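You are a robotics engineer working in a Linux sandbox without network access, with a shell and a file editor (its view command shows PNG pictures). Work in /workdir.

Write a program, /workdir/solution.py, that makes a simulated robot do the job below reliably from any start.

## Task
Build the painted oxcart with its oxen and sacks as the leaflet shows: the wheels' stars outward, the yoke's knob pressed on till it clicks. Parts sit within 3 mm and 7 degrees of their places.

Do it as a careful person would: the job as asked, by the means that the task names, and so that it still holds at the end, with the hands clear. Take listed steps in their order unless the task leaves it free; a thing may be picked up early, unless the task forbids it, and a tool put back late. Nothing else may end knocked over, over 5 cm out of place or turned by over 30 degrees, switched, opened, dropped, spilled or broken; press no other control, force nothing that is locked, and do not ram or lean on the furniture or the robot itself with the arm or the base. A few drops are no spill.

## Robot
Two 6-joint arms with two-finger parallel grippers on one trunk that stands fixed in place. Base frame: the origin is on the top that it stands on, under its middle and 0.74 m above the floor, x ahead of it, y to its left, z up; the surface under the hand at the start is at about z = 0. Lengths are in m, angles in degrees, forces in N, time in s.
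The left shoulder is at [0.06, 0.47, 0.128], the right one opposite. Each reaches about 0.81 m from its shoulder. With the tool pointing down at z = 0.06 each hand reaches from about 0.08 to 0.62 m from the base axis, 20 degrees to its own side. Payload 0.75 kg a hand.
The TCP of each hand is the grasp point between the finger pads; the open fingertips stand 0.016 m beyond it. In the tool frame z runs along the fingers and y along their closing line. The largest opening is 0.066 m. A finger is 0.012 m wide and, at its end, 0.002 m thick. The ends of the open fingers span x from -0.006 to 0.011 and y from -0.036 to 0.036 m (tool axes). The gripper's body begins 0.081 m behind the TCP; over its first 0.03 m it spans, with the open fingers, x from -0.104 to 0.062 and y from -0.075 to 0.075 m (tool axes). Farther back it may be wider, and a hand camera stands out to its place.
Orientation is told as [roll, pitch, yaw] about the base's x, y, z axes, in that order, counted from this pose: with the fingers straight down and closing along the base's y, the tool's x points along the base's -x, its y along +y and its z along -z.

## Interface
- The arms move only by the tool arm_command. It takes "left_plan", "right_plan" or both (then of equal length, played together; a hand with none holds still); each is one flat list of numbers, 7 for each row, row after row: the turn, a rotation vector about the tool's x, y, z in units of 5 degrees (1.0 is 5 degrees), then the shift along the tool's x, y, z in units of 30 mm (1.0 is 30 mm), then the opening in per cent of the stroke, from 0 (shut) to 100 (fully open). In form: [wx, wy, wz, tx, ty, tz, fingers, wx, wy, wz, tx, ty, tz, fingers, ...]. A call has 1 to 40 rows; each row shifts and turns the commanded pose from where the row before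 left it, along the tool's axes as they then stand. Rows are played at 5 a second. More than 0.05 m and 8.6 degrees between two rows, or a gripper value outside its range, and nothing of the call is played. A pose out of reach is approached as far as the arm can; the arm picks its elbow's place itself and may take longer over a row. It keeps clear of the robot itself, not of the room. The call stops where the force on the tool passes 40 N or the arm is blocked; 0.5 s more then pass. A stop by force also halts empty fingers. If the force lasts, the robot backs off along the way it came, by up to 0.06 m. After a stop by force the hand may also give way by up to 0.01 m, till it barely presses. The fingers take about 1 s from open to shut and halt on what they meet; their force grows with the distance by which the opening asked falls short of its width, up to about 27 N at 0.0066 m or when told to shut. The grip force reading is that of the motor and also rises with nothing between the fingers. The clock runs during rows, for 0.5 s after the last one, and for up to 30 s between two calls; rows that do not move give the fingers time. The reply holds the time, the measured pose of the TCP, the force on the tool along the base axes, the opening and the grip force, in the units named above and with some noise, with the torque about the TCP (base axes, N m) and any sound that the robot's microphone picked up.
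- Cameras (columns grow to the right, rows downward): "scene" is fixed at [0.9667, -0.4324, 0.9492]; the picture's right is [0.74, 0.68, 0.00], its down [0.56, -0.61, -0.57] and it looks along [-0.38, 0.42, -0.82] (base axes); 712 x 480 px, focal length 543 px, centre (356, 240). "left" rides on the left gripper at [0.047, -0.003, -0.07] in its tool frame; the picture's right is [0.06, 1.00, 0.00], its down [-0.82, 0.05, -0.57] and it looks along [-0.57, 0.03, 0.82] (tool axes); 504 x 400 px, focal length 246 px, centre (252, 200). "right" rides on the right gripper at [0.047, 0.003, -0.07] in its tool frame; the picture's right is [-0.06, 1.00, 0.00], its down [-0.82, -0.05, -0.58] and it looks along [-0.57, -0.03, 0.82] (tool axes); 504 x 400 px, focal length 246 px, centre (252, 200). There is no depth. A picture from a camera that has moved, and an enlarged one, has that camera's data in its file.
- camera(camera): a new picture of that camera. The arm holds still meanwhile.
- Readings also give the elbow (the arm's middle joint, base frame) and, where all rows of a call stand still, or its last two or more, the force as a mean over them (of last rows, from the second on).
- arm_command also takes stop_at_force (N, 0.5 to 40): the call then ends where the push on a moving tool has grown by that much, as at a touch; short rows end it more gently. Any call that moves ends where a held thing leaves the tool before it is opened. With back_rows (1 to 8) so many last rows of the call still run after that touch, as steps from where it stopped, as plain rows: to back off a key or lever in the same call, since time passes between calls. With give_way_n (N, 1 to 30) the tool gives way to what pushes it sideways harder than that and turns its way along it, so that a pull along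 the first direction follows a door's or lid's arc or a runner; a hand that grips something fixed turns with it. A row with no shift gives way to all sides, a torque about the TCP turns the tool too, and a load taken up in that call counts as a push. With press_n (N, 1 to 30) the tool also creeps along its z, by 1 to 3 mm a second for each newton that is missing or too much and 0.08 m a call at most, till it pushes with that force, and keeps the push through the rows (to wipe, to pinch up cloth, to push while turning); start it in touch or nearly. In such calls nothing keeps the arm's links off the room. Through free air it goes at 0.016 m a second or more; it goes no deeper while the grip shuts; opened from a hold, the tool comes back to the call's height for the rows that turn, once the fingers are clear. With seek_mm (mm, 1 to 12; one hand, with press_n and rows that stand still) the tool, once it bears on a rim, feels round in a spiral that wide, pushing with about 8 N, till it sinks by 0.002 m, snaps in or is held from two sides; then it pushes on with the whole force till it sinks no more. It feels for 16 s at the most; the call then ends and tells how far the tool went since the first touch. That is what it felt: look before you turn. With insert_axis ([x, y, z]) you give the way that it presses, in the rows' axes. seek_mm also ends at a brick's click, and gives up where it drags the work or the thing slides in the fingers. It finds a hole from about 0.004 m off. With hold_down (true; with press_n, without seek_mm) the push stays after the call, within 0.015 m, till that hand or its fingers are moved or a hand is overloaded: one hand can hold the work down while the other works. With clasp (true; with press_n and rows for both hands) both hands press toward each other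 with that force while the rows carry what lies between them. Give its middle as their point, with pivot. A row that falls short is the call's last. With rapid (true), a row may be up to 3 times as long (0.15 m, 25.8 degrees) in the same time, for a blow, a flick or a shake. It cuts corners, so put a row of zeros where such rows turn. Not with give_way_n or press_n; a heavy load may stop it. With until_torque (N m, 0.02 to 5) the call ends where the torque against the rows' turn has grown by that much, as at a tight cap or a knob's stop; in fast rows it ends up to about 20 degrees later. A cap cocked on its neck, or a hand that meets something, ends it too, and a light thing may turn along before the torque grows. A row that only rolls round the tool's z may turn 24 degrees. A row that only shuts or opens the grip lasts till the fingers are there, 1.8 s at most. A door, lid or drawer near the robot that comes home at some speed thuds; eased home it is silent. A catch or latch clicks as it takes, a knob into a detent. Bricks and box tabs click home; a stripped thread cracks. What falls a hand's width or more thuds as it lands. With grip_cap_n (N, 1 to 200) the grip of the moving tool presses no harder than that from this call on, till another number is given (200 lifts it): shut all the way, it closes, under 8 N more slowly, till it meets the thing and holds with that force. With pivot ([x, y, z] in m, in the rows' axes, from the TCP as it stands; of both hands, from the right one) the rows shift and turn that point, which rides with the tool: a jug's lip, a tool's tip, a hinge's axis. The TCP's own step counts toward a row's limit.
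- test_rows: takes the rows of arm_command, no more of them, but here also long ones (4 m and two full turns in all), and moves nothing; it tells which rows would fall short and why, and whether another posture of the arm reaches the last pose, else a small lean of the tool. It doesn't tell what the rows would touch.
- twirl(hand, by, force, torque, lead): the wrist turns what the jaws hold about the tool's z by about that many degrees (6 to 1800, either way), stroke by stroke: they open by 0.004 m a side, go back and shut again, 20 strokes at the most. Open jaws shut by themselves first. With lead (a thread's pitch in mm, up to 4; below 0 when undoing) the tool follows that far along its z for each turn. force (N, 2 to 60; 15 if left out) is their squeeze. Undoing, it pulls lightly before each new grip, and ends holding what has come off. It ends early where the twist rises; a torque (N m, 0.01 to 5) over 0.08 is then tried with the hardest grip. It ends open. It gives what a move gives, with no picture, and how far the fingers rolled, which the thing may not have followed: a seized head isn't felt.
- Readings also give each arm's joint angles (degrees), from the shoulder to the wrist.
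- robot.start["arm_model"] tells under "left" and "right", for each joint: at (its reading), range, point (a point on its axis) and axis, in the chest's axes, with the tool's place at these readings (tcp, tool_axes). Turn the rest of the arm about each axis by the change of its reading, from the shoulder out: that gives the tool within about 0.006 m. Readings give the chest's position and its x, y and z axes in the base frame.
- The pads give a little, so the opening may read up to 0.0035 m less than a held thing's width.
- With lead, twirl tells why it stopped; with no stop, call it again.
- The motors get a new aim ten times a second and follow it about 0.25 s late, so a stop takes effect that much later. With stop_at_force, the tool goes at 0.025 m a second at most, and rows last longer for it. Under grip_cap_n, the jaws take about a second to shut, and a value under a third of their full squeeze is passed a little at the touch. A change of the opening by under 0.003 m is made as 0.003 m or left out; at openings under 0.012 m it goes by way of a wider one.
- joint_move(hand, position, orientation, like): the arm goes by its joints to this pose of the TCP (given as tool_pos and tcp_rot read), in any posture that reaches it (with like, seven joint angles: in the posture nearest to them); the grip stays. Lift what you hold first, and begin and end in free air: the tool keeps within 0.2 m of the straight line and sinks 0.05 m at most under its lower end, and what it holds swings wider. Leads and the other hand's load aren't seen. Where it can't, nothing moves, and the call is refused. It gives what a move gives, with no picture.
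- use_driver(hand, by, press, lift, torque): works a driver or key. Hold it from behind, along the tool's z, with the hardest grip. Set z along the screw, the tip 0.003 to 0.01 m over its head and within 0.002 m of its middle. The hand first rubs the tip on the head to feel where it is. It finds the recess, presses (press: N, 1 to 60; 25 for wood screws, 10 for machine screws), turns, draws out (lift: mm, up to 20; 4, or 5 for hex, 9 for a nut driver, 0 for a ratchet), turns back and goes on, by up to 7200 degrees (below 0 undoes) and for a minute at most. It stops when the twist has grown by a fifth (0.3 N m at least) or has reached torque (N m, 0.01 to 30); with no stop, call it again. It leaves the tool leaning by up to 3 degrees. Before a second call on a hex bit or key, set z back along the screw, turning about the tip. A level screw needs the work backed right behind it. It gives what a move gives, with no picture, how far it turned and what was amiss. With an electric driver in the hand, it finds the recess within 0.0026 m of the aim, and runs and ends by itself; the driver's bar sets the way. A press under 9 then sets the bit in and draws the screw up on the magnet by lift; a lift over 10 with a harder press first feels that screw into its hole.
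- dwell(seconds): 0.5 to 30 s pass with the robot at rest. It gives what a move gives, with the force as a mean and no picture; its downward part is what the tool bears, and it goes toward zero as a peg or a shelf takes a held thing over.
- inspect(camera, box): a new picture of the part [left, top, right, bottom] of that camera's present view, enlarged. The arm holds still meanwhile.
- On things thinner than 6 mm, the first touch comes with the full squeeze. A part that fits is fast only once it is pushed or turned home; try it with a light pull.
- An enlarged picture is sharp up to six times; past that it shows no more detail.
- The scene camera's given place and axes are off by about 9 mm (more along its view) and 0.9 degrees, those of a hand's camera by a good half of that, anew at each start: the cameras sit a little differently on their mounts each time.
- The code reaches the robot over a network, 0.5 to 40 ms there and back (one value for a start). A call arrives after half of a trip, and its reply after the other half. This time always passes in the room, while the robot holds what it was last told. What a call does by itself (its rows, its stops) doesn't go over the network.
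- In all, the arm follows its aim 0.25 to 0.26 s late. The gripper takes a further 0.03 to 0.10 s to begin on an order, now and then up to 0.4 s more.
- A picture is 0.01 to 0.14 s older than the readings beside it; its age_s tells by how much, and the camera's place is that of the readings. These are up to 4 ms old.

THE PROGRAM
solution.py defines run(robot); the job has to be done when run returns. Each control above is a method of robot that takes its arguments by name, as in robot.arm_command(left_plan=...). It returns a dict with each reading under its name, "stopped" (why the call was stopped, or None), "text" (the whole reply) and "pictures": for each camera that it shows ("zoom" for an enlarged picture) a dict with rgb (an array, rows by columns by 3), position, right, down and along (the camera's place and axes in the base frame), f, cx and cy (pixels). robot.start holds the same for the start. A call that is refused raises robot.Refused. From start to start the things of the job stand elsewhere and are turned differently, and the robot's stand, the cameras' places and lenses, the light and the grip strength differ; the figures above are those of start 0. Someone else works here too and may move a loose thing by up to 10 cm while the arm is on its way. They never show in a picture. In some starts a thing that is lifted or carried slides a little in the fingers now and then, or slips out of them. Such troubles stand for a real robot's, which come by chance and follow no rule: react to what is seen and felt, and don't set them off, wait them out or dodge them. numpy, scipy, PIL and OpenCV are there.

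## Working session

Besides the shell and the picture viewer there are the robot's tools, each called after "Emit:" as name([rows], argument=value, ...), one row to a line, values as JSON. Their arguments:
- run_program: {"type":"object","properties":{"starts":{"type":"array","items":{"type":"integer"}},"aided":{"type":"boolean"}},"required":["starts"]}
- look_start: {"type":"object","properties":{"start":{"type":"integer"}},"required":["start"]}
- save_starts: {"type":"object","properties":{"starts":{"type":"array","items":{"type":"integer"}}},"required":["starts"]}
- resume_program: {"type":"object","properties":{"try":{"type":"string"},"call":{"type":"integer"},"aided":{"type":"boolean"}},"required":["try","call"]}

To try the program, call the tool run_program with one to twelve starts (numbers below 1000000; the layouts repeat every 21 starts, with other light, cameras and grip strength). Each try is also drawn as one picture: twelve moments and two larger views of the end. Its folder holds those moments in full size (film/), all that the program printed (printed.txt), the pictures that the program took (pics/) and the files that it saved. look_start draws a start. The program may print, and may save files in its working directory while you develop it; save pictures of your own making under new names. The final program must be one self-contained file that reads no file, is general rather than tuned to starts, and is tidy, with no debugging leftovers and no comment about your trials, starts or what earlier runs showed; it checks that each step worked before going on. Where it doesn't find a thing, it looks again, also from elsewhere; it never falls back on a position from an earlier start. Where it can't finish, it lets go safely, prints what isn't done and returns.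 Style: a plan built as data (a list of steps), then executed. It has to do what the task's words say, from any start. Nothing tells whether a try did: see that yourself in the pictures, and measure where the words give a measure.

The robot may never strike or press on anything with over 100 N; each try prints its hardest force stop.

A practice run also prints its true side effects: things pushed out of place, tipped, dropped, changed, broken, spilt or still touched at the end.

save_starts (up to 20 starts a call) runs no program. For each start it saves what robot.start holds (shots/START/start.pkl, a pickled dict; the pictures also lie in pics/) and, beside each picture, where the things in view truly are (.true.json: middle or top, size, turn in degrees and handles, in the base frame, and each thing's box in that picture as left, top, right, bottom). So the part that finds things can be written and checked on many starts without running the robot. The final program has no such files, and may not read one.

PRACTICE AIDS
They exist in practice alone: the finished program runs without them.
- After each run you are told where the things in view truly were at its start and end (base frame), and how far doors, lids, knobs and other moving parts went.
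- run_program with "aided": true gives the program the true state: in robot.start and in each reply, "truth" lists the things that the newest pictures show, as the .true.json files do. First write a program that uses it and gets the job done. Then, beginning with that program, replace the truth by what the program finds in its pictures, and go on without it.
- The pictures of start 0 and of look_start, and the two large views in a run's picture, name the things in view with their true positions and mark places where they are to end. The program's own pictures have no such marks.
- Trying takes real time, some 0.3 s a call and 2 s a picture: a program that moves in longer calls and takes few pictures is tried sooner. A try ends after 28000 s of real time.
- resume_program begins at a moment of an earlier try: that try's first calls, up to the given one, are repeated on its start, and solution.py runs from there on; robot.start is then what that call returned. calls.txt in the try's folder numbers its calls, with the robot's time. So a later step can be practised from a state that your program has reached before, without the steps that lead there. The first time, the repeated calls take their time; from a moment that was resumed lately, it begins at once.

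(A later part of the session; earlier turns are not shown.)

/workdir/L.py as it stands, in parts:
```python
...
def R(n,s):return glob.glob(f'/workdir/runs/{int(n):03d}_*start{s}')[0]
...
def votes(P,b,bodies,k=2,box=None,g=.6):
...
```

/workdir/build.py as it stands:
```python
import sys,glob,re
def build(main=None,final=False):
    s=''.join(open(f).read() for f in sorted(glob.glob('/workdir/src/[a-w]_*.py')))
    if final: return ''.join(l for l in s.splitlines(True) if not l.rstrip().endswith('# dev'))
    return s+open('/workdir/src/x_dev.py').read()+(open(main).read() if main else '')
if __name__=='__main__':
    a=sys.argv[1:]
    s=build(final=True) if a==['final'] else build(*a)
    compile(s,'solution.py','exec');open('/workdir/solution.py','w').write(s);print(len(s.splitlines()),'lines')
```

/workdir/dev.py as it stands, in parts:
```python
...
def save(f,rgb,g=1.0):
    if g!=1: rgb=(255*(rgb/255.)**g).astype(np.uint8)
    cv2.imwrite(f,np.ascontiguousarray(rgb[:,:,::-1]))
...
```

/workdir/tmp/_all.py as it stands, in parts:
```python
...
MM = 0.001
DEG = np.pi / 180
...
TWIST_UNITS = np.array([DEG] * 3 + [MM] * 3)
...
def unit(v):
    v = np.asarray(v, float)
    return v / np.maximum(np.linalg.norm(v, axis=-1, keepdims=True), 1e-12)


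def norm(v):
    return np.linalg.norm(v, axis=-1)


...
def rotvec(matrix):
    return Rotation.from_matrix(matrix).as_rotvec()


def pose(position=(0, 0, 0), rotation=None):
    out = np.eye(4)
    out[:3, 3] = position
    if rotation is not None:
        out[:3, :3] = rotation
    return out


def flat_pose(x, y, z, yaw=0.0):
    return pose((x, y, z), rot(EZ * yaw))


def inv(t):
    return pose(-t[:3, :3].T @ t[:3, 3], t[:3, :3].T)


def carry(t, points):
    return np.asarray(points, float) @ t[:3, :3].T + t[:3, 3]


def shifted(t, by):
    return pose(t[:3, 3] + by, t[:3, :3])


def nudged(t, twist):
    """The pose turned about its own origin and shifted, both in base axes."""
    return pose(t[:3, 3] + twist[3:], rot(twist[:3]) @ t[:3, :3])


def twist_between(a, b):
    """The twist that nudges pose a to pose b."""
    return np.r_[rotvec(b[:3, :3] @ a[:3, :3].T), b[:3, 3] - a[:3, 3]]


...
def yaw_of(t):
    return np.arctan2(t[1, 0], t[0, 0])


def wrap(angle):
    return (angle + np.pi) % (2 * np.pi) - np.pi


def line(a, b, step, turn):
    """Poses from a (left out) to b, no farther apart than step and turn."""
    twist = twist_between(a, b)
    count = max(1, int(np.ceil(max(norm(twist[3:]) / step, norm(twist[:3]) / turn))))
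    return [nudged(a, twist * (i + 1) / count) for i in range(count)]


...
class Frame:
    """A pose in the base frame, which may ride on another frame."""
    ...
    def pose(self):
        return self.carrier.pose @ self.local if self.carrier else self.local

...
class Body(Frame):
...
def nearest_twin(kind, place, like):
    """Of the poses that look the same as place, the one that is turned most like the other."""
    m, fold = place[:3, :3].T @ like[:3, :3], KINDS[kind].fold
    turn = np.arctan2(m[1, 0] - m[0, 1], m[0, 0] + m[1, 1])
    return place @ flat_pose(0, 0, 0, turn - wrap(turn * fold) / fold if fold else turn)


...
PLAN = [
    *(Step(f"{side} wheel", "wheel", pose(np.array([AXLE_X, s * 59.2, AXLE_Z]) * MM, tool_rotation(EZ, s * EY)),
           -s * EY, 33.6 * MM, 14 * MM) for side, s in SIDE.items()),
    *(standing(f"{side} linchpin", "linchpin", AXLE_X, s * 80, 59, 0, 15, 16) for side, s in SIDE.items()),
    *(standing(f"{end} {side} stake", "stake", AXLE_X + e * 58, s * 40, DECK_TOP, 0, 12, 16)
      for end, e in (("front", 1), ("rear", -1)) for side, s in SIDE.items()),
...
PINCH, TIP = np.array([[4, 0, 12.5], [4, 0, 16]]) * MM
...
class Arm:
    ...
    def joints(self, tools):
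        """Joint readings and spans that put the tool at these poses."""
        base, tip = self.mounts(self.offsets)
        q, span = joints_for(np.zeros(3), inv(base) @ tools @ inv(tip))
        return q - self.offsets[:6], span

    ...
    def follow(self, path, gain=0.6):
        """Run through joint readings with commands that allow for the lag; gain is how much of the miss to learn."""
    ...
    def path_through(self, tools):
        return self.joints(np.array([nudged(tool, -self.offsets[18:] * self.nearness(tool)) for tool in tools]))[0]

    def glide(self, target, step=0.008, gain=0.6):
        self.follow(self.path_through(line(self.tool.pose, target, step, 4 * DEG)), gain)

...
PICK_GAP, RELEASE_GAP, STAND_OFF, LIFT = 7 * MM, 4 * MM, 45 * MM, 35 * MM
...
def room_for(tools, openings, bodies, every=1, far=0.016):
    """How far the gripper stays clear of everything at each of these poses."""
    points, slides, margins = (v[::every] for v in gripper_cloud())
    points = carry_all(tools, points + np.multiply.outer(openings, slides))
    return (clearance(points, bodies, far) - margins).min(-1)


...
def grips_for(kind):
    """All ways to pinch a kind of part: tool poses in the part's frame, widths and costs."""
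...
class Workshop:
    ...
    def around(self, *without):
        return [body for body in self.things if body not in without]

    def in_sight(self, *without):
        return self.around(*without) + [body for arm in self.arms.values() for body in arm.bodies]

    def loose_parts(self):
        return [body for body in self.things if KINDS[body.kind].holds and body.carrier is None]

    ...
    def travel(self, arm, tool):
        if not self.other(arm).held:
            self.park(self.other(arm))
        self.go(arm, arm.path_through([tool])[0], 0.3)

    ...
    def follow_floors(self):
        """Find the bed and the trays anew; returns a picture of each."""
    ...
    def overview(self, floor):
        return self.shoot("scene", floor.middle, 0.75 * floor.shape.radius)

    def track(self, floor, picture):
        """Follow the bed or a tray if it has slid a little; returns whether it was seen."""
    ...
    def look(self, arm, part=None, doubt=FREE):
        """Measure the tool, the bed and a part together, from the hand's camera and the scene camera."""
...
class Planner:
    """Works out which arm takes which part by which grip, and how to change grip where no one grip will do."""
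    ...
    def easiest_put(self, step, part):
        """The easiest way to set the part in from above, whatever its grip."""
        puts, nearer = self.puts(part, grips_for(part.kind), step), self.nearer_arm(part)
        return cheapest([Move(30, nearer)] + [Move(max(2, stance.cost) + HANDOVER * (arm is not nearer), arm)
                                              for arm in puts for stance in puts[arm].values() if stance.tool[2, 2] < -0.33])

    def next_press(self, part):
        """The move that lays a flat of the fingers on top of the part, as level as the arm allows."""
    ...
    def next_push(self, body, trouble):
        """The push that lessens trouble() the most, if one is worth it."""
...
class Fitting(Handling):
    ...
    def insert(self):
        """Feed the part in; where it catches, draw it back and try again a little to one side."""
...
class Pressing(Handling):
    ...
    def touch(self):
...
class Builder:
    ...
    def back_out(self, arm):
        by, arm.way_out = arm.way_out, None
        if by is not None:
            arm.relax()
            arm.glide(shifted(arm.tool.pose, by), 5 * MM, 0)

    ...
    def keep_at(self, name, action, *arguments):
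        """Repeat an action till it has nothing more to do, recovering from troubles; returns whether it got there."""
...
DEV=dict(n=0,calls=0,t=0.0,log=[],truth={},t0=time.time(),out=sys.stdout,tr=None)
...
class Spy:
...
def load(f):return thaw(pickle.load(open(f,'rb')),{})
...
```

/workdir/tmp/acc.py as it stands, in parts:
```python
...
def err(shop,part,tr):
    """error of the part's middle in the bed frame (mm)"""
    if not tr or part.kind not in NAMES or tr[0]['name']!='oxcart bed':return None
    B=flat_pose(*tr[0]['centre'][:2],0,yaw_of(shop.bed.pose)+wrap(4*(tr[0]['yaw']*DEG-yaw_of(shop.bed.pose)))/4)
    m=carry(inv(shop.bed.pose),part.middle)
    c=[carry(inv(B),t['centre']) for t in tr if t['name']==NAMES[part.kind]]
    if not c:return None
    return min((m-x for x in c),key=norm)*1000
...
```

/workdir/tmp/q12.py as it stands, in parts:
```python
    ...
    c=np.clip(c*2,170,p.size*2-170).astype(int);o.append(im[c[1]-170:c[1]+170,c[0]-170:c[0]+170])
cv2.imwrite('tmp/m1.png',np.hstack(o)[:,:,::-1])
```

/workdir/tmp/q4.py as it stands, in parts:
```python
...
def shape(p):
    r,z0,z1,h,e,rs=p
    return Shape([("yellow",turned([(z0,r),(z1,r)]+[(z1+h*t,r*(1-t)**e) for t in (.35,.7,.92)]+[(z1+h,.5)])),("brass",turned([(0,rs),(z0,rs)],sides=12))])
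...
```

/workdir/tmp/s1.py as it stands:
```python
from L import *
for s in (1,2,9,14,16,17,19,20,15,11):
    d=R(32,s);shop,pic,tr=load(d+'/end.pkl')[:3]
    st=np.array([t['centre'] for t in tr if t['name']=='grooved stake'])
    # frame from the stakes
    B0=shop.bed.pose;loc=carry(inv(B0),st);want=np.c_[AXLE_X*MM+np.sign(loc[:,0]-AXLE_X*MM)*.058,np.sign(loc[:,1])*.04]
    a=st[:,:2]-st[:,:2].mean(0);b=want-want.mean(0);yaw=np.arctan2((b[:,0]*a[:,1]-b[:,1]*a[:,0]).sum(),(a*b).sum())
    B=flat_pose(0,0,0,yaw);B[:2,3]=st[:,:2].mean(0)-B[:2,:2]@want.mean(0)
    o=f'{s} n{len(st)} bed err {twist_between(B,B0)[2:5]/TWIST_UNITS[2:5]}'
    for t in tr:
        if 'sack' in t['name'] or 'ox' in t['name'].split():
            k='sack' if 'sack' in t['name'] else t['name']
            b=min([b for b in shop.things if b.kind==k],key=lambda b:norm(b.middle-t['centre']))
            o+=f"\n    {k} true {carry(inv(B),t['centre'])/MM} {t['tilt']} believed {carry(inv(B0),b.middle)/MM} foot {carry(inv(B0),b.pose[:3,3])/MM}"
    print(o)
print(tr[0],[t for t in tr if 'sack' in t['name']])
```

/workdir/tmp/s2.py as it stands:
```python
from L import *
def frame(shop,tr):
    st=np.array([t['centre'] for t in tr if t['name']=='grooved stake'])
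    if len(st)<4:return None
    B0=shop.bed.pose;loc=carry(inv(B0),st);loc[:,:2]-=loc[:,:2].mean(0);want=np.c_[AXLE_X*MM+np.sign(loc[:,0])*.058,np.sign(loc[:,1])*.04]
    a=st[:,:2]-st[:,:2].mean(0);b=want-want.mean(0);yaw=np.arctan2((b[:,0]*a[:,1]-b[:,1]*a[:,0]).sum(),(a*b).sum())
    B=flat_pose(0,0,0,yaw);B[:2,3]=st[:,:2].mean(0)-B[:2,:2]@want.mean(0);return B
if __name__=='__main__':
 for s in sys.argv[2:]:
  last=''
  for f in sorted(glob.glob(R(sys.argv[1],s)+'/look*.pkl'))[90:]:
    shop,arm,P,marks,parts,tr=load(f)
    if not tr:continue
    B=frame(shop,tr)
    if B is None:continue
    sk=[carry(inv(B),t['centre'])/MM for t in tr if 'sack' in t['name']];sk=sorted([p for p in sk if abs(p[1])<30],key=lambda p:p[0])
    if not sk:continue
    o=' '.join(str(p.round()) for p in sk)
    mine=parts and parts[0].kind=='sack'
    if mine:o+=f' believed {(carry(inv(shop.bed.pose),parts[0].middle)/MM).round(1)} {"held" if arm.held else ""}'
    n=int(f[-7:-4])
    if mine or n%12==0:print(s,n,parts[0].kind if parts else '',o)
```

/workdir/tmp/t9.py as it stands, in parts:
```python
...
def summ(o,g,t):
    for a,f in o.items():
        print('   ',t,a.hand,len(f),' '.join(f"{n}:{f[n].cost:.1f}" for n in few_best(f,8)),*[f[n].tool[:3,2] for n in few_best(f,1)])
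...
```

```bash
cd /workdir && cat > tmp/s3.py <<'E'
import sys;sys.path.insert(0,'tmp')
from s2 import *
for s in sys.argv[2:]:
  last=None
  for f in sorted(glob.glob(R(sys.argv[1],s)+'/look*.pkl'))[110:]:
    shop,arm,P,marks,parts,tr=load(f)
    B=frame(shop,tr) if tr else None
    if B is None:continue
    sk=[carry(inv(B),t['centre'])/MM for t in tr if 'sack' in t['name']];sk=np.array(sorted([p for p in sk if abs(p[1])<30 and p[2]<128],key=lambda p:p[0]))
    if len(sk)<2 or parts and parts[0].kind=='sack':continue
    if last is None or abs(sk-last).max()>1.6:
        print(s,f[-7:-4],parts[0].kind if parts else '',sk[:,:2].ravel().round(),'bed',(twist_between(lb,B)[2:5]/TWIST_UNITS[2:5]).round() if last is not None else '');last=sk
    lb=B
E
./py tmp/s3.py 32 1 2 9 14 16 20 > tmp/o1.txt & ./py tmp/s3.py 32 15 17 19 > tmp/o2.txt; wait; cat tmp/o1.txt tmp/o2.txt
```

```text
1 135 white ox [-102.    1.  -48.   -0.] bed 
1 162 black ox [-100.    2.  -47.    1.] bed [ 1. -4.  2.]
1 183 yoke [-99.   3. -47.   3.] bed [-10.   1. -28.]
2 132 white ox [-102.    0.  -50.   -1.] bed 
2 138 white ox [-101.    0.  -48.   -0.] bed [-0. -0. -2.]
2 143 white ox [-99.  -0. -47.  -1.] bed [-1. -3. -2.]
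9 137 white ox [-103.    0.  -49.   -0.] bed 
9 152 black ox [-101.   -2.  -49.   -3.] bed [ 2. -4. 26.]
9 166 yoke [-99.  -5. -48.  -3.] bed [-11.   4.  30.]
14 136 white ox [-101.   -0.  -48.   -2.] bed 
14 146 black ox [-99.   4. -47.   2.] bed [-13.   6.  47.]
16 137 white ox [-102.   -1.  -49.   -1.] bed 
16 190 yoke [-99.   6. -47.   5.] bed [ -2.  -3. -74.]
20 145  [-101.    1.  -48.   -1.] bed 
20 146 white ox [-98.   4. -47.   3.] bed [-17.  -4. -54.]
20 163 black ox [-97.   0. -47.   0.] bed [14. -4. 42.]
20 187 yoke [-94.   3. -45.   2.] bed [-12.  -2. -46.]
20 203 knob [-93.   1. -45.   1.] bed [10. -2. 29.]
15 134 white ox [-101.    0.  -47.    0.] bed 
15 155 yoke [-99.   3. -47.   3.] bed [-12.  -4. -36.]
17 130 white ox [-100.    3.  -47.    2.] bed 
19 135 white ox [-101.   -1.  -49.   -1.] bed 
```

```bash
cd /workdir && cat > tmp/b1.py <<'E'
from L import *
for f in [*range(18),19]:
    shop=load(f'tmp/lay{f}.pkl')[0];lf=[b for b in shop.things if b.kind=='leaflet'][0];B=shop.bed.pose
    T=[b for b in shop.floors[1:]]
    o=[]
    for t in T:
        c=carry(t.pose,t.shape.corners[0]);c=c[c[:,2]<.001];c=c[np.argsort(abs(c[:,1]-B[1,3]))[:2]];o.append(c[np.argsort(c[:,0])][:,:2].ravel()*100)
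    print(f,'leaf',(lf.pose[:2,3]*100).round(1),round(yaw_of(lf.pose)/DEG),'bed',(B[:2,3]*100).round(1),round(yaw_of(B)/DEG),'trays',np.round(o[0]),np.round(o[1]))
E
./py tmp/b1.py; cat > tmp/b2.py <<'E'
from L import *
shop=load('tmp/lay4.pkl')[0];P=Planner(shop)
for a in P.arms:a.offsets[:]=0
for yaw in map(float,sys.argv[1:]):
 for x in (.38,.41,.44,.47,.50):
  for y in (0,.04):
    shop.bed.pose=flat_pose(x,y,0,yaw*DEG);shop.things=[shop.bed];o=''
    for s in PLAN:
        part=Body(s.kind,s.place,shop.bed)
        if PLAN.index(s)>=12 or yaw>90 and PLAN.index(s)>=6:
            puts=P.puts(part,grips_for(s.kind),s)
            o+=f' {s.name[:2]}{s.kind[:2]} '+'/'.join(f'{min([99]+[t.cost for t in puts[a].values() if t.tool[2,2]<-.33]):.0f}' for a in P.arms)
        shop.things.append(part)
    print(yaw,x,y,o,f'press {P.next_press(part).cost:.0f}',flush=True)
E
./py tmp/b2.py 0 > tmp/o1.txt & ./py tmp/b2.py 180 >tmp/o2.txt; wait; cat tmp/o1.txt tmp/o2.txt
```

```text
0 leaf [26.7 -0.8] 3 bed [47.8  2.4] -1 trays [34. 22. 65. 20.] [ 34. -11.  65. -11.]
1 leaf [26.1 11.5] 2 bed [50.4 -1.5] -2 trays [35. 14. 66. 15.] [ 34. -17.  65. -18.]
2 leaf [28.1 -4.3] 2 bed [48.8  0.7] -3 trays [35. 15. 66. 16.] [ 35. -16.  66. -20.]
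3 leaf [29.6 -0.7] 5 bed [51.5 -3.2] 2 trays [36. 15. 67. 14.] [ 36. -18.  67. -17.]
4 leaf [26.5  7.2] -1 bed [48.   4.5] -3 trays [38. 21. 68. 25.] [ 32. -11.  63. -10.]
5 leaf [27.   3.6] 0 bed [48.6  1.5] 175 trays [35. 15. 66. 16.] [ 33. -14.  64. -18.]
6 leaf [25.5 -4.6] -3 bed [49.1  2.8] 1 trays [36. 17. 67. 17.] [ 34. -15.  65. -15.]
7 leaf [28.9  6.9] -1 bed [49.2  1.7] -2 trays [37. 13. 68. 17.] [ 33. -18.  64. -16.]
8 leaf [26.2 14.4] -1 bed [43.3  6.8] 179 trays [30. 21. 61. 22.] [ 29. -11.  60. -11.]
9 leaf [35.5  8.7] 2 bed [57.   3.5] -4 trays [39. 15. 70. 15.] [ 39. -16.  70. -18.]
10 leaf [30.5 10.7] 0 bed [51.7 -1.3] 3 trays [36. 13. 67. 14.] [ 38. -13.  68. -18.]
11 leaf [34.  19.8] -1 bed [53.9 11.3] 1 trays [40. 24. 71. 26.] [38. -6. 69. -6.]
12 leaf [27.7 10.7] 0 bed [49.9  8.5] 2 trays [38. 20. 68. 28.] [ 34. -10.  65. -12.]
13 leaf [30.1 13.6] -6 bed [50.7  4.3] 161 trays [38. 22. 69. 21.] [ 38. -11.  68. -11.]
14 leaf [26.6  6.6] -3 bed [47.3 -2.7] -168 trays [34. 15. 65. 16.] [ 34. -17.  65. -17.]
15 leaf [28.  -2.7] 3 bed [47.9  0.4] -6 trays [36. 15. 66. 15.] [ 34. -15.  65. -18.]
16 leaf [29.8 10.5] 7 bed [54.  -1.1] 0 trays [41. 15. 72. 16.] [ 36. -17.  67. -13.]
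17 leaf [30.  -4.7] 2 bed [50.6  1.1] 3 trays [35. 17. 66. 16.] [ 35. -17.  66. -17.]
19 leaf [30.7  9.2] 11 bed [54.3  6.7] -7 trays [39. 22. 70. 22.] [ 39. -10.  70. -11.]
0.0 0.38 0  frsa 1/1 resa 1/1 whwh 99/1 blbl 1/99 yoyo 2/2 knkn 1/1 press 1
0.0 0.38 0.04  frsa 1/1 resa 1/1 whwh 4/2 blbl 1/99 yoyo 2/3 knkn 1/1 press 1
0.0 0.41 0  frsa 1/1 resa 1/1 whwh 99/2 blbl 2/99 yoyo 3/3 knkn 1/1 press 1
0.0 0.41 0.04  frsa 1/1 resa 1/1 whwh 7/3 blbl 1/99 yoyo 2/5 knkn 1/1 press 1
0.0 0.44 0  frsa 1/1 resa 1/1 whwh 99/2 blbl 2/99 yoyo 5/5 knkn 1/1 press 1
0.0 0.44 0.04  frsa 1/1 resa 1/1 whwh 99/4 blbl 2/99 yoyo 3/6 knkn 1/2 press 1
0.0 0.47 0  frsa 1/1 resa 1/1 whwh 99/3 blbl 4/99 yoyo 7/7 knkn 2/2 press 2
0.0 0.47 0.04  frsa 1/1 resa 1/1 whwh 99/5 blbl 2/99 yoyo 5/10 knkn 1/4 press 1
0.0 0.5 0  frsa 1/1 resa 1/1 whwh 99/4 blbl 7/99 yoyo 12/13 knkn 3/3 press 3
0.0 0.5 0.04  frsa 1/1 resa 1/1 whwh 99/9 blbl 4/99 yoyo 9/99 knkn 2/6 press 2
180.0 0.38 0  rest 2/1 rest 1/4 lesi 3/1 risi 1/3 frga 1/1 rega 3/3 frsa 1/1 resa 1/1 whwh 0/2 blbl 1/0 yoyo 0/0 knkn 0/0 press 1
180.0 0.38 0.04  rest 1/1 rest 1/6 lesi 1/1 risi 1/99 frga 0/1 rega 2/4 frsa 1/1 resa 1/1 whwh 0/6 blbl 0/0 yoyo 0/1 knkn 0/0 press 0
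180.0 0.41 0  rest 3/1 rest 1/6 lesi 4/1 risi 1/4 frga 1/1 rega 5/5 frsa 1/1 resa 1/1 whwh 0/3 blbl 2/0 yoyo 0/0 knkn 0/0 press 1
180.0 0.41 0.04  rest 2/2 rest 1/99 lesi 2/2 risi 1/99 frga 1/2 rega 3/8 frsa 1/1 resa 1/2 whwh 0/7 blbl 0/0 yoyo 0/1 knkn 0/0 press 0
180.0 0.44 0  rest 7/3 rest 3/99 lesi 5/1 risi 1/5 frga 1/1 rega 99/8 frsa 1/1 resa 2/2 whwh 0/3 blbl 3/0 yoyo 1/1 knkn 0/0 press 1
180.0 0.44 0.04  rest 4/4 rest 2/99 lesi 3/3 risi 1/99 frga 1/2 rega 5/99 frsa 1/1 resa 1/2 whwh 0/9 blbl 1/1 yoyo 0/1 knkn 0/0 press 1
180.0 0.47 0  rest 99/5 rest 5/99 lesi 99/2 risi 2/99 frga 2/2 rega 99/99 frsa 1/1 resa 2/2 whwh 1/4 blbl 4/0 yoyo 1/1 knkn 0/0 press 1
180.0 0.47 0.04  rest 99/99 rest 3/99 lesi 3/3 risi 1/99 frga 1/3 rega 99/99 frsa 1/2 resa 2/2 whwh 0/99 blbl 1/1 yoyo 0/1 knkn 0/1 press 1
180.0 0.5 0  rest 99/99 rest 99/99 lesi 99/3 risi 3/99 frga 3/3 rega 99/99 frsa 2/2 resa 3/3 whwh 1/4 blbl 6/1 yoyo 1/1 knkn 0/0 press 1
180.0 0.5 0.04  rest 99/99 rest 6/99 lesi 5/5 risi 1/99 frga 2/5 rega 99/99 frsa 1/4 resa 2/5 whwh 0/99 blbl 2/1 yoyo 1/1 knkn 0/1 press 1
```

```bash
cd /workdir && cat > tmp/e11.py <<'E'
PLAN[:]=[s for s in PLAN if s.name=='front sack']
def run(robot):
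    import traceback
    robot=Spy(robot);b=Builder(robot);shop=b.shop;bed=shop.bed
    def rel():
        shop.overview(bed);tr=DEV['truth'];B=flat_pose(*tr[0]['centre'][:2],0,yaw_of(bed.pose))
        return min((carry(inv(B),t['centre'])[:2]/MM for t in tr if 'sack' in t['name']),key=norm)
    try:
        b.keep_at('p',shop.prepare);b.build();y0=bed.pose[1,3]
        for k,(step,stride) in enumerate([(4,10),(4,10),(1,10),(1,10),(.3,10),(.3,10),(10,100),(10,100),(2,100),(2,100)]):
            push=b.planner.next_push(bed,lambda:1000*abs(bed.pose[1,3]-y0-(-1)**k*.025)+100*bed.pose[1,0]**2)
            if push is None:print('no push');continue
            arm,stance,way=push.arm,push.stance,unit(push.by);r0=rel();p0=bed.pose
            arm.opening, touch = 0.0, Frame(inv(bed.pose) @ stance.tool, bed)
            shop.travel(arm, shifted(stance.tool, stance.way_out * STAND_OFF));shop.look(arm);start=touch.pose
            for share in (0.5, 0.2, 0):arm.glide(shifted(start, stance.way_out * STAND_OFF * share))
            arm.way_out=stance.way_out * STAND_OFF - way * 0.015;asked=0;total=norm(push.by)+.02
            while asked<total-1e-6:
                new=min(total,asked+stride*MM)
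                arm.follow(arm.path_through(line(shifted(start,way*asked),shifted(start,way*new),step*MM,1)),0);asked=new
                shop.track(bed,shop.overview(bed))
            b.back_out(arm);shop.follow_floors()
            print(step,stride,'bed',twist_between(p0,bed.pose)[2:5]/TWIST_UNITS[2:5],'sack',rel()-r0)
    except Exception: print(traceback.format_exc()[-600:])
E
python3 build.py tmp/e11.py
```

```text
2308 lines
```

Emit:
run_program(starts=[4,6], aided=true)

```text
start 4: the program ran to its end; ended at 618 s after 448 calls; force stops 0; side effects: none; picture: runs/033_start4/film.png
truly, at the start (base frame, m): oxcart bed middle [0.476, 0.036, 0.056], turned 87.0 degrees; oxcart wheel middle [0.399, -0.365, 0.061], turned -88.0 degrees; linchpin middle [0.337, -0.318, 0.025], turned -94.0 degrees; grooved stake middle [0.5, -0.296, 0.045], turned 93.0 degrees; grooved stake middle [0.497, -0.236, 0.045], turned 93.0 degrees; cart side middle [0.395, -0.291, 0.034], turned -177.0 degrees; cart gate middle [0.35, -0.194, 0.04], turned 93.0 degrees; toy coffee sack middle [0.436, -0.209, 0.044], turned 37.0 degrees; white ox middle [0.573, -0.159, 0.05], turned -169.0 degrees; oxcart wheel middle [0.408, 0.457, 0.061], turned -83.0 degrees; linchpin middle [0.635, 0.279, 0.025], turned -167.0 degrees; grooved stake middle [0.521, 0.407, 0.045], turned 97.0 degrees; grooved stake middle [0.528, 0.348, 0.045], turned 97.0 degrees; cart side middle [0.418, 0.384, 0.034], turned -173.0 degrees; cart gate middle [0.39, 0.28, 0.04], turned 97.0 degrees; toy coffee sack middle [0.464, 0.317, 0.044], turned 94.0 degrees
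truly, at the end (base frame, m): oxcart bed middle [0.543, -0.026, 0.056], turned 92.0 degrees; oxcart wheel middle [0.4, -0.371, 0.061], turned -88.0 degrees; linchpin middle [0.338, -0.323, 0.025], turned -94.0 degrees; grooved stake middle [0.501, -0.302, 0.045], turned 93.0 degrees; grooved stake middle [0.498, -0.242, 0.045], turned 93.0 degrees; cart side middle [0.396, -0.297, 0.034], turned -177.0 degrees; cart gate middle [0.351, -0.199, 0.04], turned 93.0 degrees; toy coffee sack middle [0.437, -0.215, 0.044], turned 36.0 degrees; white ox middle [0.58, -0.167, 0.051], turned -176.0 degrees; oxcart wheel middle [0.408, 0.457, 0.061], turned -84.0 degrees; linchpin middle [0.635, 0.279, 0.025], turned -167.0 degrees; grooved stake middle [0.521, 0.407, 0.045], turned 97.0 degrees; grooved stake middle [0.528, 0.348, 0.045], turned 97.0 degrees; cart side middle [0.418, 0.384, 0.034], turned -173.0 degrees; cart gate middle [0.39, 0.28, 0.04], turned 97.0 degrees; toy coffee sack middle [0.5, -0.023, 0.126], turned 64.0 degrees
4 10 bed [ 1.71  6.08 32.2 ] sack [ 1.44 -2.43]
4 10 bed [  9.69   3.38 -55.91] sack [5.16 4.62]
1 10 bed [-13.41  12.42  36.63] sack [ 1.46 -3.55]
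1 10 bed [ 12.64  10.77 -37.65] sack [1.55 3.82]
0.3 10 bed [  6.96 -27.39   6.01] sack [-0.04  0.75]
0.3 10 bed [ -7.12  46.96 -16.41] sack [-1.82  2.24]
10 100 bed [-1.57 64.58  1.1 ] sack [-2.18 -2.07]
no push
no push
no push

start 6: the program ran to its end; ended at 762 s after 555 calls; force stops 0; side effects: none; picture: runs/033_start6/film.png
truly, at the start (base frame, m): oxcart bed middle [0.497, 0.018, 0.056], turned 91.0 degrees; oxcart wheel middle [0.415, -0.409, 0.061], turned -91.0 degrees; linchpin middle [0.557, -0.342, 0.025], turned 54.0 degrees; grooved stake middle [0.52, -0.345, 0.045], turned 90.0 degrees; grooved stake middle [0.52, -0.285, 0.045], turned 90.0 degrees; cart side middle [0.415, -0.335, 0.034], turned -180.0 degrees; cart gate middle [0.375, -0.235, 0.04], turned 90.0 degrees; toy coffee sack middle [0.474, -0.189, 0.044], turned 87.0 degrees; white ox middle [0.598, -0.174, 0.05], turned 143.0 degrees; oxcart wheel middle [0.436, 0.409, 0.061], turned -92.0 degrees; linchpin middle [0.65, 0.408, 0.025], turned -76.0 degrees; grooved stake middle [0.539, 0.344, 0.045], turned 89.0 degrees; grooved stake middle [0.538, 0.284, 0.045], turned 89.0 degrees; cart side middle [0.434, 0.336, 0.034], turned 179.0 degrees; cart gate middle [0.393, 0.236, 0.04], turned 89.0 degrees; toy coffee sack middle [0.594, 0.397, 0.044], turned 84.0 degrees
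truly, at the end (base frame, m): oxcart bed middle [0.434, -0.004, 0.056], turned 91.0 degrees; oxcart wheel middle [0.415, -0.409, 0.061], turned -91.0 degrees; linchpin middle [0.557, -0.342, 0.025], turned 54.0 degrees; grooved stake middle [0.52, -0.345, 0.045], turned 90.0 degrees; grooved stake middle [0.52, -0.285, 0.045], turned 90.0 degrees; cart side middle [0.415, -0.335, 0.034], turned -180.0 degrees; cart gate middle [0.375, -0.235, 0.04], turned 90.0 degrees; toy coffee sack middle [0.468, -0.258, 0.044], turned 87.0 degrees; white ox middle [0.598, -0.174, 0.05], turned 143.0 degrees; oxcart wheel middle [0.436, 0.409, 0.061], turned -91.0 degrees; linchpin middle [0.65, 0.408, 0.025], turned -76.0 degrees; grooved stake middle [0.539, 0.344, 0.045], turned 89.0 degrees; grooved stake middle [0.538, 0.284, 0.045], turned 89.0 degrees; cart side middle [0.434, 0.336, 0.034], turned 179.0 degrees; cart gate middle [0.393, 0.236, 0.04], turned 89.0 degrees; toy coffee sack middle [0.395, -0.005, 0.126], turned 36.0 degrees
4 10 bed [ 1.77  4.21 29.05] sack [ 0.12 -2.54]
4 10 bed [ -2.36  -0.3  -53.7 ] sack [0.67 5.13]
1 10 bed [ 5.3   4.41 53.64] sack [ 1.16 -5.75]
1 10 bed [ -3.8    3.6  -52.03] sack [0.94 6.06]
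0.3 10 bed [ 4.58  5.08 42.86] sack [-1.   -5.44]
0.3 10 bed [-11.44  -1.51 -37.64] sack [1.57 3.28]
10 100 bed [11.19  1.65 43.69] sack [ 0.47 -2.54]
10 100 bed [ -4.54   0.33 -60.8 ] sack [1.89 5.69]
2 100 bed [ 5.26 -0.48 64.92] sack [ 0.07 -5.23]
2 100 bed [ -1.21   5.35 -54.9 ] sack [2.12 2.09]
```

```bash
cd /workdir; cat tmp/t9.py; W=150 ./S 32 11 | tail -22; ls runs/032_start11/at*.pkl | sort -t t -k4 -n | tail -14 | xargs -n1 basename | tr '\n' ' '
```

```text
from L import *
sys.path.insert(0,'tmp');from t3 import sim
def state(f,name):
    shop=load(f'tmp/lay{f}.pkl')[0];k=[s.name for s in PLAN].index(name)
    print(sim(shop,PLAN[:k]));return shop,Planner(shop),PLAN[k]
def summ(o,g,t):
    for a,f in o.items():
        print('   ',t,a.hand,len(f),' '.join(f"{n}:{f[n].cost:.1f}" for n in few_best(f,8)),*[f[n].tool[:3,2] for n in few_best(f,1)])
if __name__=='__main__':
  for a in sys.argv[1:]:
    f,name=a.split(':');shop,P,s=state(f,name);print(a,shop.bed.pose[:3,3],round(yaw_of(shop.bed.pose)/DEG),[x.offsets[9:12]/MM for x in P.arms])
    g=grips_for(s.kind)
    for p in shop.loose_parts():
        if p.kind==s.kind:
            print(p.kind,p.pose[:3,3]/MM,p.pose[:3,2]);summ(P.picks(p,p.pose),g,'pick');last=p
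    summ(P.puts(last,g,s),g,'put')
    m=P.next_move(s,P.parts_for(PLAN[[t.name for t in PLAN].index(s.name):]));print(m.cost,m.arm and m.arm.hand,m.step and m.step.name)
1850 L185 GET white ox STOP white ox R 4.82:
1869 L188 PUT white ox STOP white ox R 3.29: 0.7 => 0d 0.1 2.1 1.3
1900 L192 GET white ox STOP white ox R 3.36:
1920 L195 PUT white ox STOP white ox R 3.08: 1.4 => 1d 0.9 0.1 1.3
1950 L199 GET white ox STOP white ox R 3.86:
1968 L202 PUT white ox STOP white ox R 3.6: 1.8 => 0d -0.2 0.5 1.8
1997 L206 GET white ox STOP white ox R 4.18:
2015 L209 PUT white ox STOP white ox R 3.07: 0.6 => 1d 0.0 -0.1 0.6
2048 L213 GET white ox STOP white ox R 3.87:
2066 L216 PUT white ox STOP white ox R 3.57: 0.9 => 1d 1.4 1.3 0.9
2096 L220 GET white ox STOP white ox R 4.48:
2115 L223 PUT white ox STOP white ox R 3.3: 1.3 => 0d -1.2 -0.5 1.4
2148 L227 GET white ox STOP white ox R 4.0:
2166 L230 PUT white ox STOP white ox R 3.0: 0.8 => 0d -1.4 1.0 1.1
2196 L234 GET white ox STOP white ox R 3.86:
2215 L237 PUT white ox STOP white ox R 3.37: 0.9 => 0d 0.8 0.7 1.0
2247 L241 GET white ox STOP white ox R 4.8:
2265 L244 PUT white ox STOP white ox R 3.62: 1.7 => 0d -0.3 -0.3 1.2
2297 L248 GET white ox STOP white ox R 4.21:
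2315 L251 PUT white ox STOP white ox R 3.71: 2.0 => 0d 0.7 0.8 1.9
2348 L255 GET white ox STOP white ox R 4.97:
2370 L258 PUT white ox STOP white ox R 3.59: 1.2 => 0d 0.1 2.0 1.0 <pleaflet> <2432 L263 end 5095.19>
at2048.pkl at2066.pkl at2096.pkl at2115.pkl at2148.pkl at2166.pkl at2196.pkl at2215.pkl at2247.pkl at2265.pkl at2297.pkl at2315.pkl at2348.pkl at2370.pkl 
```

```bash
cd /workdir && cat > tmp/b3.py <<'E'
import sys;sys.path.insert(0,'tmp')
from t9 import *
shop,b=load('runs/032_start11/at1850.pkl');P=b.planner;P.tried=[];s=PLAN[14]
print(shop.bed.pose[:3,3],yaw_of(shop.bed.pose)/DEG,shop.leaflet.pose[:3,3],shop.leaflet.home[:3,3],[ (a.offsets[9:12]/MM,a.offsets[:6]/DEG) for a in P.arms])
p=[p for p in shop.loose_parts() if p.kind==s.kind][0];g=grips_for(s.kind)
summ(P.puts(p,g,s),g,'put')
B=shop.bed.pose
for dx,dy,yaw in ((0,-.02,0),(0,-.04,0),(-.02,0,0),(0,0,10),(0,0,-10),(-.02,-.04,0)):
    shop.bed.pose=nudged(B,np.array([0,0,yaw*DEG,dx,dy,0]));print(dx,dy,yaw,P.easiest_put(s,p).cost)
shop.bed.pose=B
sh,pic,tr=load('runs/032_start11/end.pkl');
im=load(sorted(glob.glob('runs/032_start11/look*.pkl'))[-1])[2][0].rgb
save('tmp/m1.png',np.hstack([pic.rgb,im])[::2,::2])
E
./py tmp/b3.py; grep -a '! push' runs/032_start11/out.txt | cut -c1-110
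```

```text
[0.48 0.08 0.  ] -3.677361450439232 [0.31 0.1  0.  ] [0.34 0.2  0.  ] [(array([-10.04,  11.14,  -0.61]), array([ 1.44, -0.14, -0.03, -5.6 ,  0.2 , -1.56])), (array([-20.03,   2.76,   0.65]), array([-1.39, -0.22,  0.26,  3.64, -1.45, -2.6 ]))]
    put left 0 
    put right 7 756:5.8 907:5.8 904:6.1 753:6.2 910:7.2 759:7.7 901:8.7 [ 0.4   0.89 -0.23]
0 -0.02 0 30
0 -0.04 0 8.009590882819188
-0.02 0 0 30
0 0 10 30
0 0 -10 30
-0.02 -0.04 0 5.601241691555896
[117 149] ! push leaflet left [-40. 212.  38.] [ -2.1  -89.98   0.  ] 37.6 [-0.33 -0.57 -0.75] [ 0.38  0.65 -0
[150 176] ! push leaflet left [-65.  212.   80.5] [ -8.7  -89.58  -0.  ] 30.99 [-0.46 -0.17 -0.87] [-0.34  0.9
[179 200] ! push leaflet right [ -90. -212.  123.] [ 3.18 32.85  0.  ] 33.33 [-0.24  0.42 -0.87] [-0.44  0.76 
[193 218] ! push leaflet right [ -90. -212.  123.] [ 4.08 39.79  0.  ] 34.25 [-0.24  0.42 -0.87] [-0.44  0.76 
[216 233] ! push leaflet right [ -90. -212.  123.] [ 2.51 24.87  0.  ] 35.48 [-0.24  0.42 -0.87] [-0.44  0.76 
[235 247] ! push bed left [ -6. -30.  78.] [-59.98  -1.38   0.  ] 17.07 [ 0.08 -0.48 -0.87] [-0.15  0.86 -0.48
[269 285] ! push bed left [-15.  88.  10.] [ -1.29 -32.97  -0.01] 12.74 [ 0.02  0.09 -1.  ] [ 0.98 -0.17  0.  
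[2396 2636] ! push leaflet right [ -65.  -212.    80.5] [ 8.89 89.56 -0.  ] 11.67 [-0.24  0.42 -0.87] [-0.44  
```

```bash
cd /workdir && W=190 ./S 32 9 | tail -19; cat S
```

```text
1863 L198 PUT yoke HAND R 26.15:
1889 L201 PUT yoke HAND L 16.32:
1914 L204 PUT yoke HAND R 25.94:
1935 L207 PUT yoke HAND L 16.13:
1958 L210 PUT yoke HAND R 25.94:
1983 L213 PUT yoke HAND L 15.87:
2008 L216 PUT yoke HAND R 26.0:
2029 L219 PUT yoke HAND L 16.76:
2050 L222 PUT yoke HAND R 25.89:
2071 L225 PUT yoke HAND L 16.6:
2094 L228 PUT yoke HAND R 25.96:
2115 L231 PUT yoke HAND L 17.44:
2141 L234 PUT yoke HAND R 26.05:
2165 L237 PUT yoke HAND L 16.38:
2186 L240 PUT yoke HAND R 25.95:
2212 L243 PUT yoke HAND L 16.68:
2237 L246 PUT yoke HAND R 25.88:
2262 L249 PUT None HAND L 11.65:
2283 L252 PUT None STOP yoke R 3.27: 0.7 => 0d 1.3 0.2 0.9 <pleaflet> <pleaflet> <2348 L258 end 4754.18>
#!/bin/sh
./py sm.py "$@" | sed 's/<[0-9]* L[0-9]* ! push \([a-z]*\)[^>]*>/<p\1>/g' | grep -v "GET [a-z ]* [LR] [0-9.]*:$" | cut -c1-${W:-260}
```

```bash
cd /workdir && W=230 ./S 32 9 | grep -a -i "ox\|yoke" | head -12; cat > tmp/b3.py <<'E'
import sys;sys.path.insert(0,'tmp')
from t9 import *
shop,b=load('runs/032_start9/at1863.pkl');P=b.planner;s=PLAN[16]
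print(shop.bed.pose[:3,3],yaw_of(shop.bed.pose)/DEG,[ (a.offsets[9:12]/MM) for a in P.arms])
p=[a.held for a in P.arms if a.held][0];g=grips_for(s.kind);P.tried=[]
o=P.puts(p,g,s);summ(o,g,'put')
for a in o:
    for n in o[a]:print(n,a.joints(o[a][n].tool)[1],room_for(o[a][n].tool[None],o[a][n].opening,shop.around(p)),twist_between(nearest_twin('yoke',p.local,inv(g[0][n])),inv(g[0][n]))/TWIST_UNITS)
B=shop.bed.pose
for dx,dy,yaw in ((0,-.02,0),(0,-.04,0),(0,.02,0),(0,.04,0),(-.02,0,0),(0,0,10),(0,0,-10)):
    shop.bed.pose=nudged(B,np.array([0,0,yaw*DEG,dx,dy,0]));print(dx,dy,yaw,P.easiest_put(s,p).cost)
E
./py tmp/b3.py
```

```text
1291 L136 GET white ox STOP white ox R 9.3:
1310 L139 PUT white ox STOP white ox R 8.12: 1.3 => 0d -0.3 -0.4 1.1
1361 L146 PUT white ox R 3.86: 1.8 => 0d -0.2 1.1 1.4 <pbed>
1446 L154 PUT black ox L 5.33: 5.3 4.9 3.7 7.5 5.2 2.0 => 0d -1.1 -0.6 1.0 <pbed> <pbed>
1605 L165 GET yoke HAND R 27.63:
1627 L168 PUT yoke HAND R 26.3:
1653 L171 PUT yoke HAND L 17.21:
1675 L174 PUT yoke HAND R 26.14:
1696 L177 PUT yoke HAND L 16.15:
1721 L180 PUT yoke HAND R 26.35:
1746 L183 PUT yoke HAND L 16.87:
1768 L186 PUT yoke HAND R 25.67:
[ 0.5   0.01 -0.  ] -6.552262086367237 [array([ -1.57, -11.59,  -0.21]), array([ -0.13, -11.74,   0.36])]
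    put left 0 
    put right 7 858:8.4 754:9.0 861:9.6 751:10.0 648:10.3 62:10.7 212:10.7 [ 0.19  0.92 -0.34]
62 0.5907757456605973 [0.] [ -2.98 139.91  -3.87   3.31   1.49 -39.13]
212 0.5907757456605973 [0.] [ -2.98 139.91  -3.87   3.31   1.49 -39.13]
648 0.5883801034189334 [0.] [  3.18   9.9    0.64   0.34  -0.74 -18.72]
751 0.5688817610705557 [0.] [ -2.98 139.91  -3.87  -7.08   4.87  -0.49]
754 0.5813135085796224 [0.] [ -3.56 129.91  -3.59 -14.21   4.76  -1.69]
858 0.5673478325483154 [0.] [ 3.19 -0.08  0.04 -0.39 -2.34 -0.49]
861 0.5787971056636163 [0.] [ 3.18  9.9   0.64  6.74 -2.23 -1.69]
0 -0.02 0 7.592633937038233
0 -0.04 0 6.634536684305935
0 0.02 0 9.551516646324517
0 0.04 0 11.28826067107578
-0.02 0 0 6.533302336786877
0 0 10 14.446343477765904
0 0 -10 4.778135054216411
```

```bash
cd /workdir && cat > tmp/s4.py <<'E'
import sys;sys.path.insert(0,'tmp')
from s2 import *
for s in sys.argv[2:]:
  first=True
  for f in sorted(glob.glob(R(sys.argv[1],s)+'/look*.pkl'))[120:185]:
    shop,arm,P,marks,parts,tr=load(f)
    if not parts or parts[0].kind!='white ox':continue
    B=frame(shop,tr);t=[t for t in tr if t['name']=='white ox']
    if B is None or not t:continue
    t=t[0];c=carry(inv(B),t['centre'])/MM
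    if norm(c-[88,-40,57])>16:continue
    L=inv(shop.bed.pose)@parts[0].pose;T=inv(shop.bed.pose)@arm.tool.pose
    if first:print('tool z',T[:3,2],'x',T[:3,0],'pinch',carry(T,PINCH)/MM);first=False
    print(s,f[-7:-4],'H' if arm.held else '-',(c-[88,-40,57]).round(1),round(wrap(4*(t['yaw']*DEG-yaw_of(B)))/4/DEG),t['tilt'],'|',(carry(L,parts[0].shape.middle)/MM-[89.2,-40,56.5]).round(1),(rotvec(L[:3,:3])/DEG).round(1),'room',(room_for(arm.tool.pose[None],arm.width,shop.around(parts[0]))/MM).round(1))
E
./py tmp/s4.py 32 2 20
```

```text
tool z [ 0.63  0.12 -0.77] x [-0.78  0.07 -0.63] pinch [ 96.03 -47.78  79.75]
2 137 H [ 2.4 -6.7  7. ] 0 8 | [ 1.  -6.1 10. ] [ 7.4 -0.4  0.2] room [2.5]
2 138 H [ 2.  -4.4  2. ] 0 10 | [ 1.5 -4.7  4.6] [ 9.4 -0.1  0. ] room [3.]
2 139 H [ 2.7 -4.3  2. ] 1 8 | [ 2.3 -3.2  5.6] [6.7 2.4 0.7] room [4.7]
2 140 H [ 4.4 -1.8  7. ] 3 12 | [ 3.8  0.1 11.1] [11.8 -0.7  2.6] room [3.4]
2 141 H [ 3.4 -6.6  7. ] 1 9 | [ 2.6 -4.9 10.7] [ 8.4 -1.1  0.5] room [2.6]
2 142 H [ 3.6 -4.5  7. ] 1 10 | [ 2.9 -2.3 10.9] [10.1 -1.1  1.4] room [3.5]
2 143 H [ 2.2 -3.6  3. ] 0 9 | [ 2.2 -2.9  6.6] [9.1 1.2 0.5] room [3.9]
2 144 H [ 2.9 -4.3  4. ] 0 10 | [ 2.2 -3.4  6.5] [9.2 1.7 0.6] room [2.9]
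2 145 H [ 4.1 -1.5  5. ] 2 11 | [ 2.9 -1.3  7.2] [9.3 3.9 1.1] room [3.2]
2 146 H [ 6.4 -1.6  8. ] 2 9 | [ 5.5 -0.5 10.1] [8.9 0.7 2.4] room [1.9]
2 147 H [ 6. -2.  7.] 2 9 | [ 6.  -1.   9.8] [ 8.8 -0.5  1.6] room [1.3]
2 148 H [ 6.7 -2.3  7. ] 2 9 | [ 6.4 -0.8  9.6] [ 8.8 -0.7  1.8] room [1.9]
2 157 H [-1.1 -5.2 12. ] -1 9 | [-2.3 -4.3 14.7] [ 9.4 -0.   0.1] room [6.9]
2 158 H [ 0.1 -6.1  2. ] 0 10 | [-0.4 -5.4  4.1] [10.5 -0.4  0.5] room [6.9]
2 159 H [ 1.2 -6.9  1. ] -1 10 | [ 0.1 -5.6  4.1] [10.1 -0.5  0.1] room [6.9]
2 160 H [-0.9 -6.2  6. ] -1 10 | [-1.6 -5.3  8.2] [ 9.3 -4.6 -0.1] room [6.9]
2 161 H [-0.8 -7.2  2. ] 0 10 | [-1.1 -5.6  4.1] [ 9.7 -0.6  0.2] room [6.9]
2 162 - [0.1 0.  0. ] 0 0 | [-1.5  0.3  0.9] [-1.7  0.1 -0.1] room [6.9]
tool z [ 0.48  0.18 -0.86] x [-0.88  0.06 -0.48] pinch [ 93.19 -48.52  89.13]
20 157 H [ 0.7 -5.4 13. ] 0 9 | [-1.  -5.2 15.1] [ 9.4 -0.3  0.5] room [6.9]
20 158 H [ 0.8 -6.4  2. ] 0 11 | [-0.4 -5.8  3.4] [10.3  0.1  0.3] room [6.9]
20 159 H [ 0.8 -6.4  1. ] 0 10 | [ 0.1 -4.8  3.2] [9.5 0.1 0.4] room [6.9]
20 160 H [-0.2 -6.5  1. ] 0 10 | [-0.7 -4.9  3.2] [9.4 0.1 0.3] room [6.9]
20 161 - [-0.1  0.5  0. ] 0 0 | [-1.7  0.9  0.2] [-1.1  0.4 -0.2] room [6.9]
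```

```bash
cd /workdir && W=170 ./S 32 1 2 8 9 11 13 14 15 16 17 19 20 | grep -a "PUT.*wheel [LR]" | sed 's/^[0-9]* L[0-9]* PUT //;s/ wheel//'; awk '/STEP PUT (left|right) wheel/{f=1} /STEP GET/{f=0} f&&/ try /' runs/032_start11/out.txt | cut -c1-75
```

```text
left L 0.28: -0.2 => 0d 0.6 -0.0 1.2
right R 0.22: 32.2 33.7 34.3 1.0 => 0d 0.3 -0.4 1.9
left L 0.38: 32.4 31.8 32.5 31.9 33.6 33.9 32.6 34.5 31.6 32.6 33.7 0.1 => 0d 0.5 0.1 1.2
right R 1.45: -0.5 => 0d 0.5 0.2 1.5
left R 1.36: 0.3 => 0d -0.8 0.5 1.2
right L 0.61: 0.5 => 0d -1.0 -1.1 1.6
left R 0.92: 34.3 0.1 => 0d -0.9 -0.0 1.6
right L 1.42: -0.3 => 0d -0.4 0.1 0.7
left L 0.55: 0.1 => 0d 1.1 -0.5 2.2
right R 0.44: 0.8 => 0d 0.6 -0.6 1.9
left L 0.25: 0.2 => 0d 0.5 1.4 1.5
right R 0.81: 0.5 => 0d 0.8 -0.4 1.2
left L 0.2: 32.5 33.0 0.2 => 0d 0.7 1.6 1.7
right R 0.37: -0.2 => 1d 0.5 0.6 1.5
left L 0.42: 32.0 31.9 31.7 -0.1 => 0d -0.0 0.4 0.5
right R 0.52: -0.1 => 0d 1.0 -0.1 1.7
left L 0.25: -0.1 => 0d 0.5 0.2 1.3
right R 0.33: -0.4 => 0d 0.5 -0.5 2.2
left L 0.53: 0.4 => 0d 0.7 0.3 1.1
right R 0.37: 34.2 34.2 33.3 31.3 31.8 33.3 31.6 34.2 -0.5 => 0d 1.0 0.3 1.7
left R 2.03: -0.9 => 0d -0.7 -0.0 1.5
right L 0.32: 1.1 1.3 1.1 => 0d -1.3 -1.3 3.1
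left L 0.6: -0.4 => 0d -0.3 0.8 0.1
right R 0.37: 28.2 0.4 => 0d 0.3 0.4 1.4
[332 343] try 1 32.44 [ 1.   -0.07  1.25] [1.64 0.06 0.25] in hand [-1.25  
[347 354] try 2 31.75 [ 0.43 -0.03  0.83] [ 0.45 -0.03  0.74] in hand [-1.3
[358 362] try 3 32.45 [ 0.81 -0.06  0.56] [ 0.38 -0.    0.36] in hand [-1.3
[369 369] try 4 31.91 [ 0.13 -0.01  0.49] [0.37 0.26 0.22] in hand [-1.16  
[383 380] try 5 33.65 [ 0.62 -0.04 -0.44] [0.34 0.38 0.35] in hand [-1.01  
[393 387] try 6 33.87 [ 1.07 -0.07 -0.29] [-0.08  0.11  0.31] in hand [-0.6
[409 399] try 7 32.61 [ 0.16 -0.01  0.45] [0.23 0.01 0.53] in hand [-0.53  
[426 412] try 8 34.55 [ 2.6  -0.18 -2.28] [ 0.46 -0.25  0.44] in hand [-0.4
[439 421] try 9 31.61 [ 0.16 -0.01  0.91] [0.69 0.17 0.64] in hand [-0.65  
[451 430] try 10 32.63 [ 0.54 -0.04  0.4 ] [0.15 0.34 0.4 ] in hand [-0.53 
[467 443] try 11 33.74 [ 0.37 -0.03 -0.65] [0.5  0.01 0.18] in hand [-0.43 
[495 462] try 12 0.05 [ 0.6  -0.04  1.26] [0.03 0.01 0.24] in hand [-0.35  
[564 520] try 1 -0.45 [ 0.44 -0.03  2.08] [-0.12  0.11 -0.05] in hand [-0.3
```

```bash
cd /workdir && cat > tmp/s5.py <<'E'
import sys;sys.path.insert(0,'tmp')
from acc import *
rows={}
for d in sorted(glob.glob('runs/032_*')):
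    for f in sorted(glob.glob(d+'/look*.pkl'))[15:60]:
        shop,arm,P,marks,parts,tr=load(f)
        if not parts or parts[0].kind!='wheel' or arm.held is not parts[0]:continue
        y=carry(inv(shop.bed.pose),parts[0].middle)[1]
        if abs(y)>.12:continue
        e=shop.bed.pose[:3,:3]@err(shop,parts[0],tr)
        rows.setdefault((arm.hand,abs(y)>.085),{}).setdefault(d,[]).append(e)
for k,v in rows.items():
    m=np.array([np.mean(x,0) for x in v.values()]);print(k,m.mean(0),m.std(0))
print([t for t in tr if 'wheel' in t['name']])
shop,arm,P,marks,parts,tr=load('runs/032_start11/look030.pkl')
save('tmp/m1.png',np.hstack([votes(P[1],parts[0],shop.in_sight(),1.2),votes(P[2],parts[0],shop.in_sight(),1)[:,100:600]]))
E
./py tmp/s5.py
```

```text
('left', np.True_) [ 0.45 -0.28  0.54] [0.78 0.75 0.67]
('left', np.False_) [ 0.73 -0.38  0.51] [0.8  0.69 0.77]
('right', np.True_) [0.69 0.15 1.29] [0.97 0.75 0.43]
('right', np.False_) [0.72 0.2  0.75] [0.9  0.66 0.39]
[{'name': 'oxcart wheel', 'centre': [0.436, -0.094, 0.068], 'size': [0.102, 0.102, 0.017], 'yaw': -173.0, 'tilt': 90, 'foot_top_z': [0.01, 0.127]}, {'name': 'oxcart wheel', 'centre': [0.421, 0.034, 0.068], 'size': [0.102, 0.102, 0.017], 'yaw': 7.0, 'tilt': 90, 'foot_top_z': [-0.001, 0.138]}]
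```

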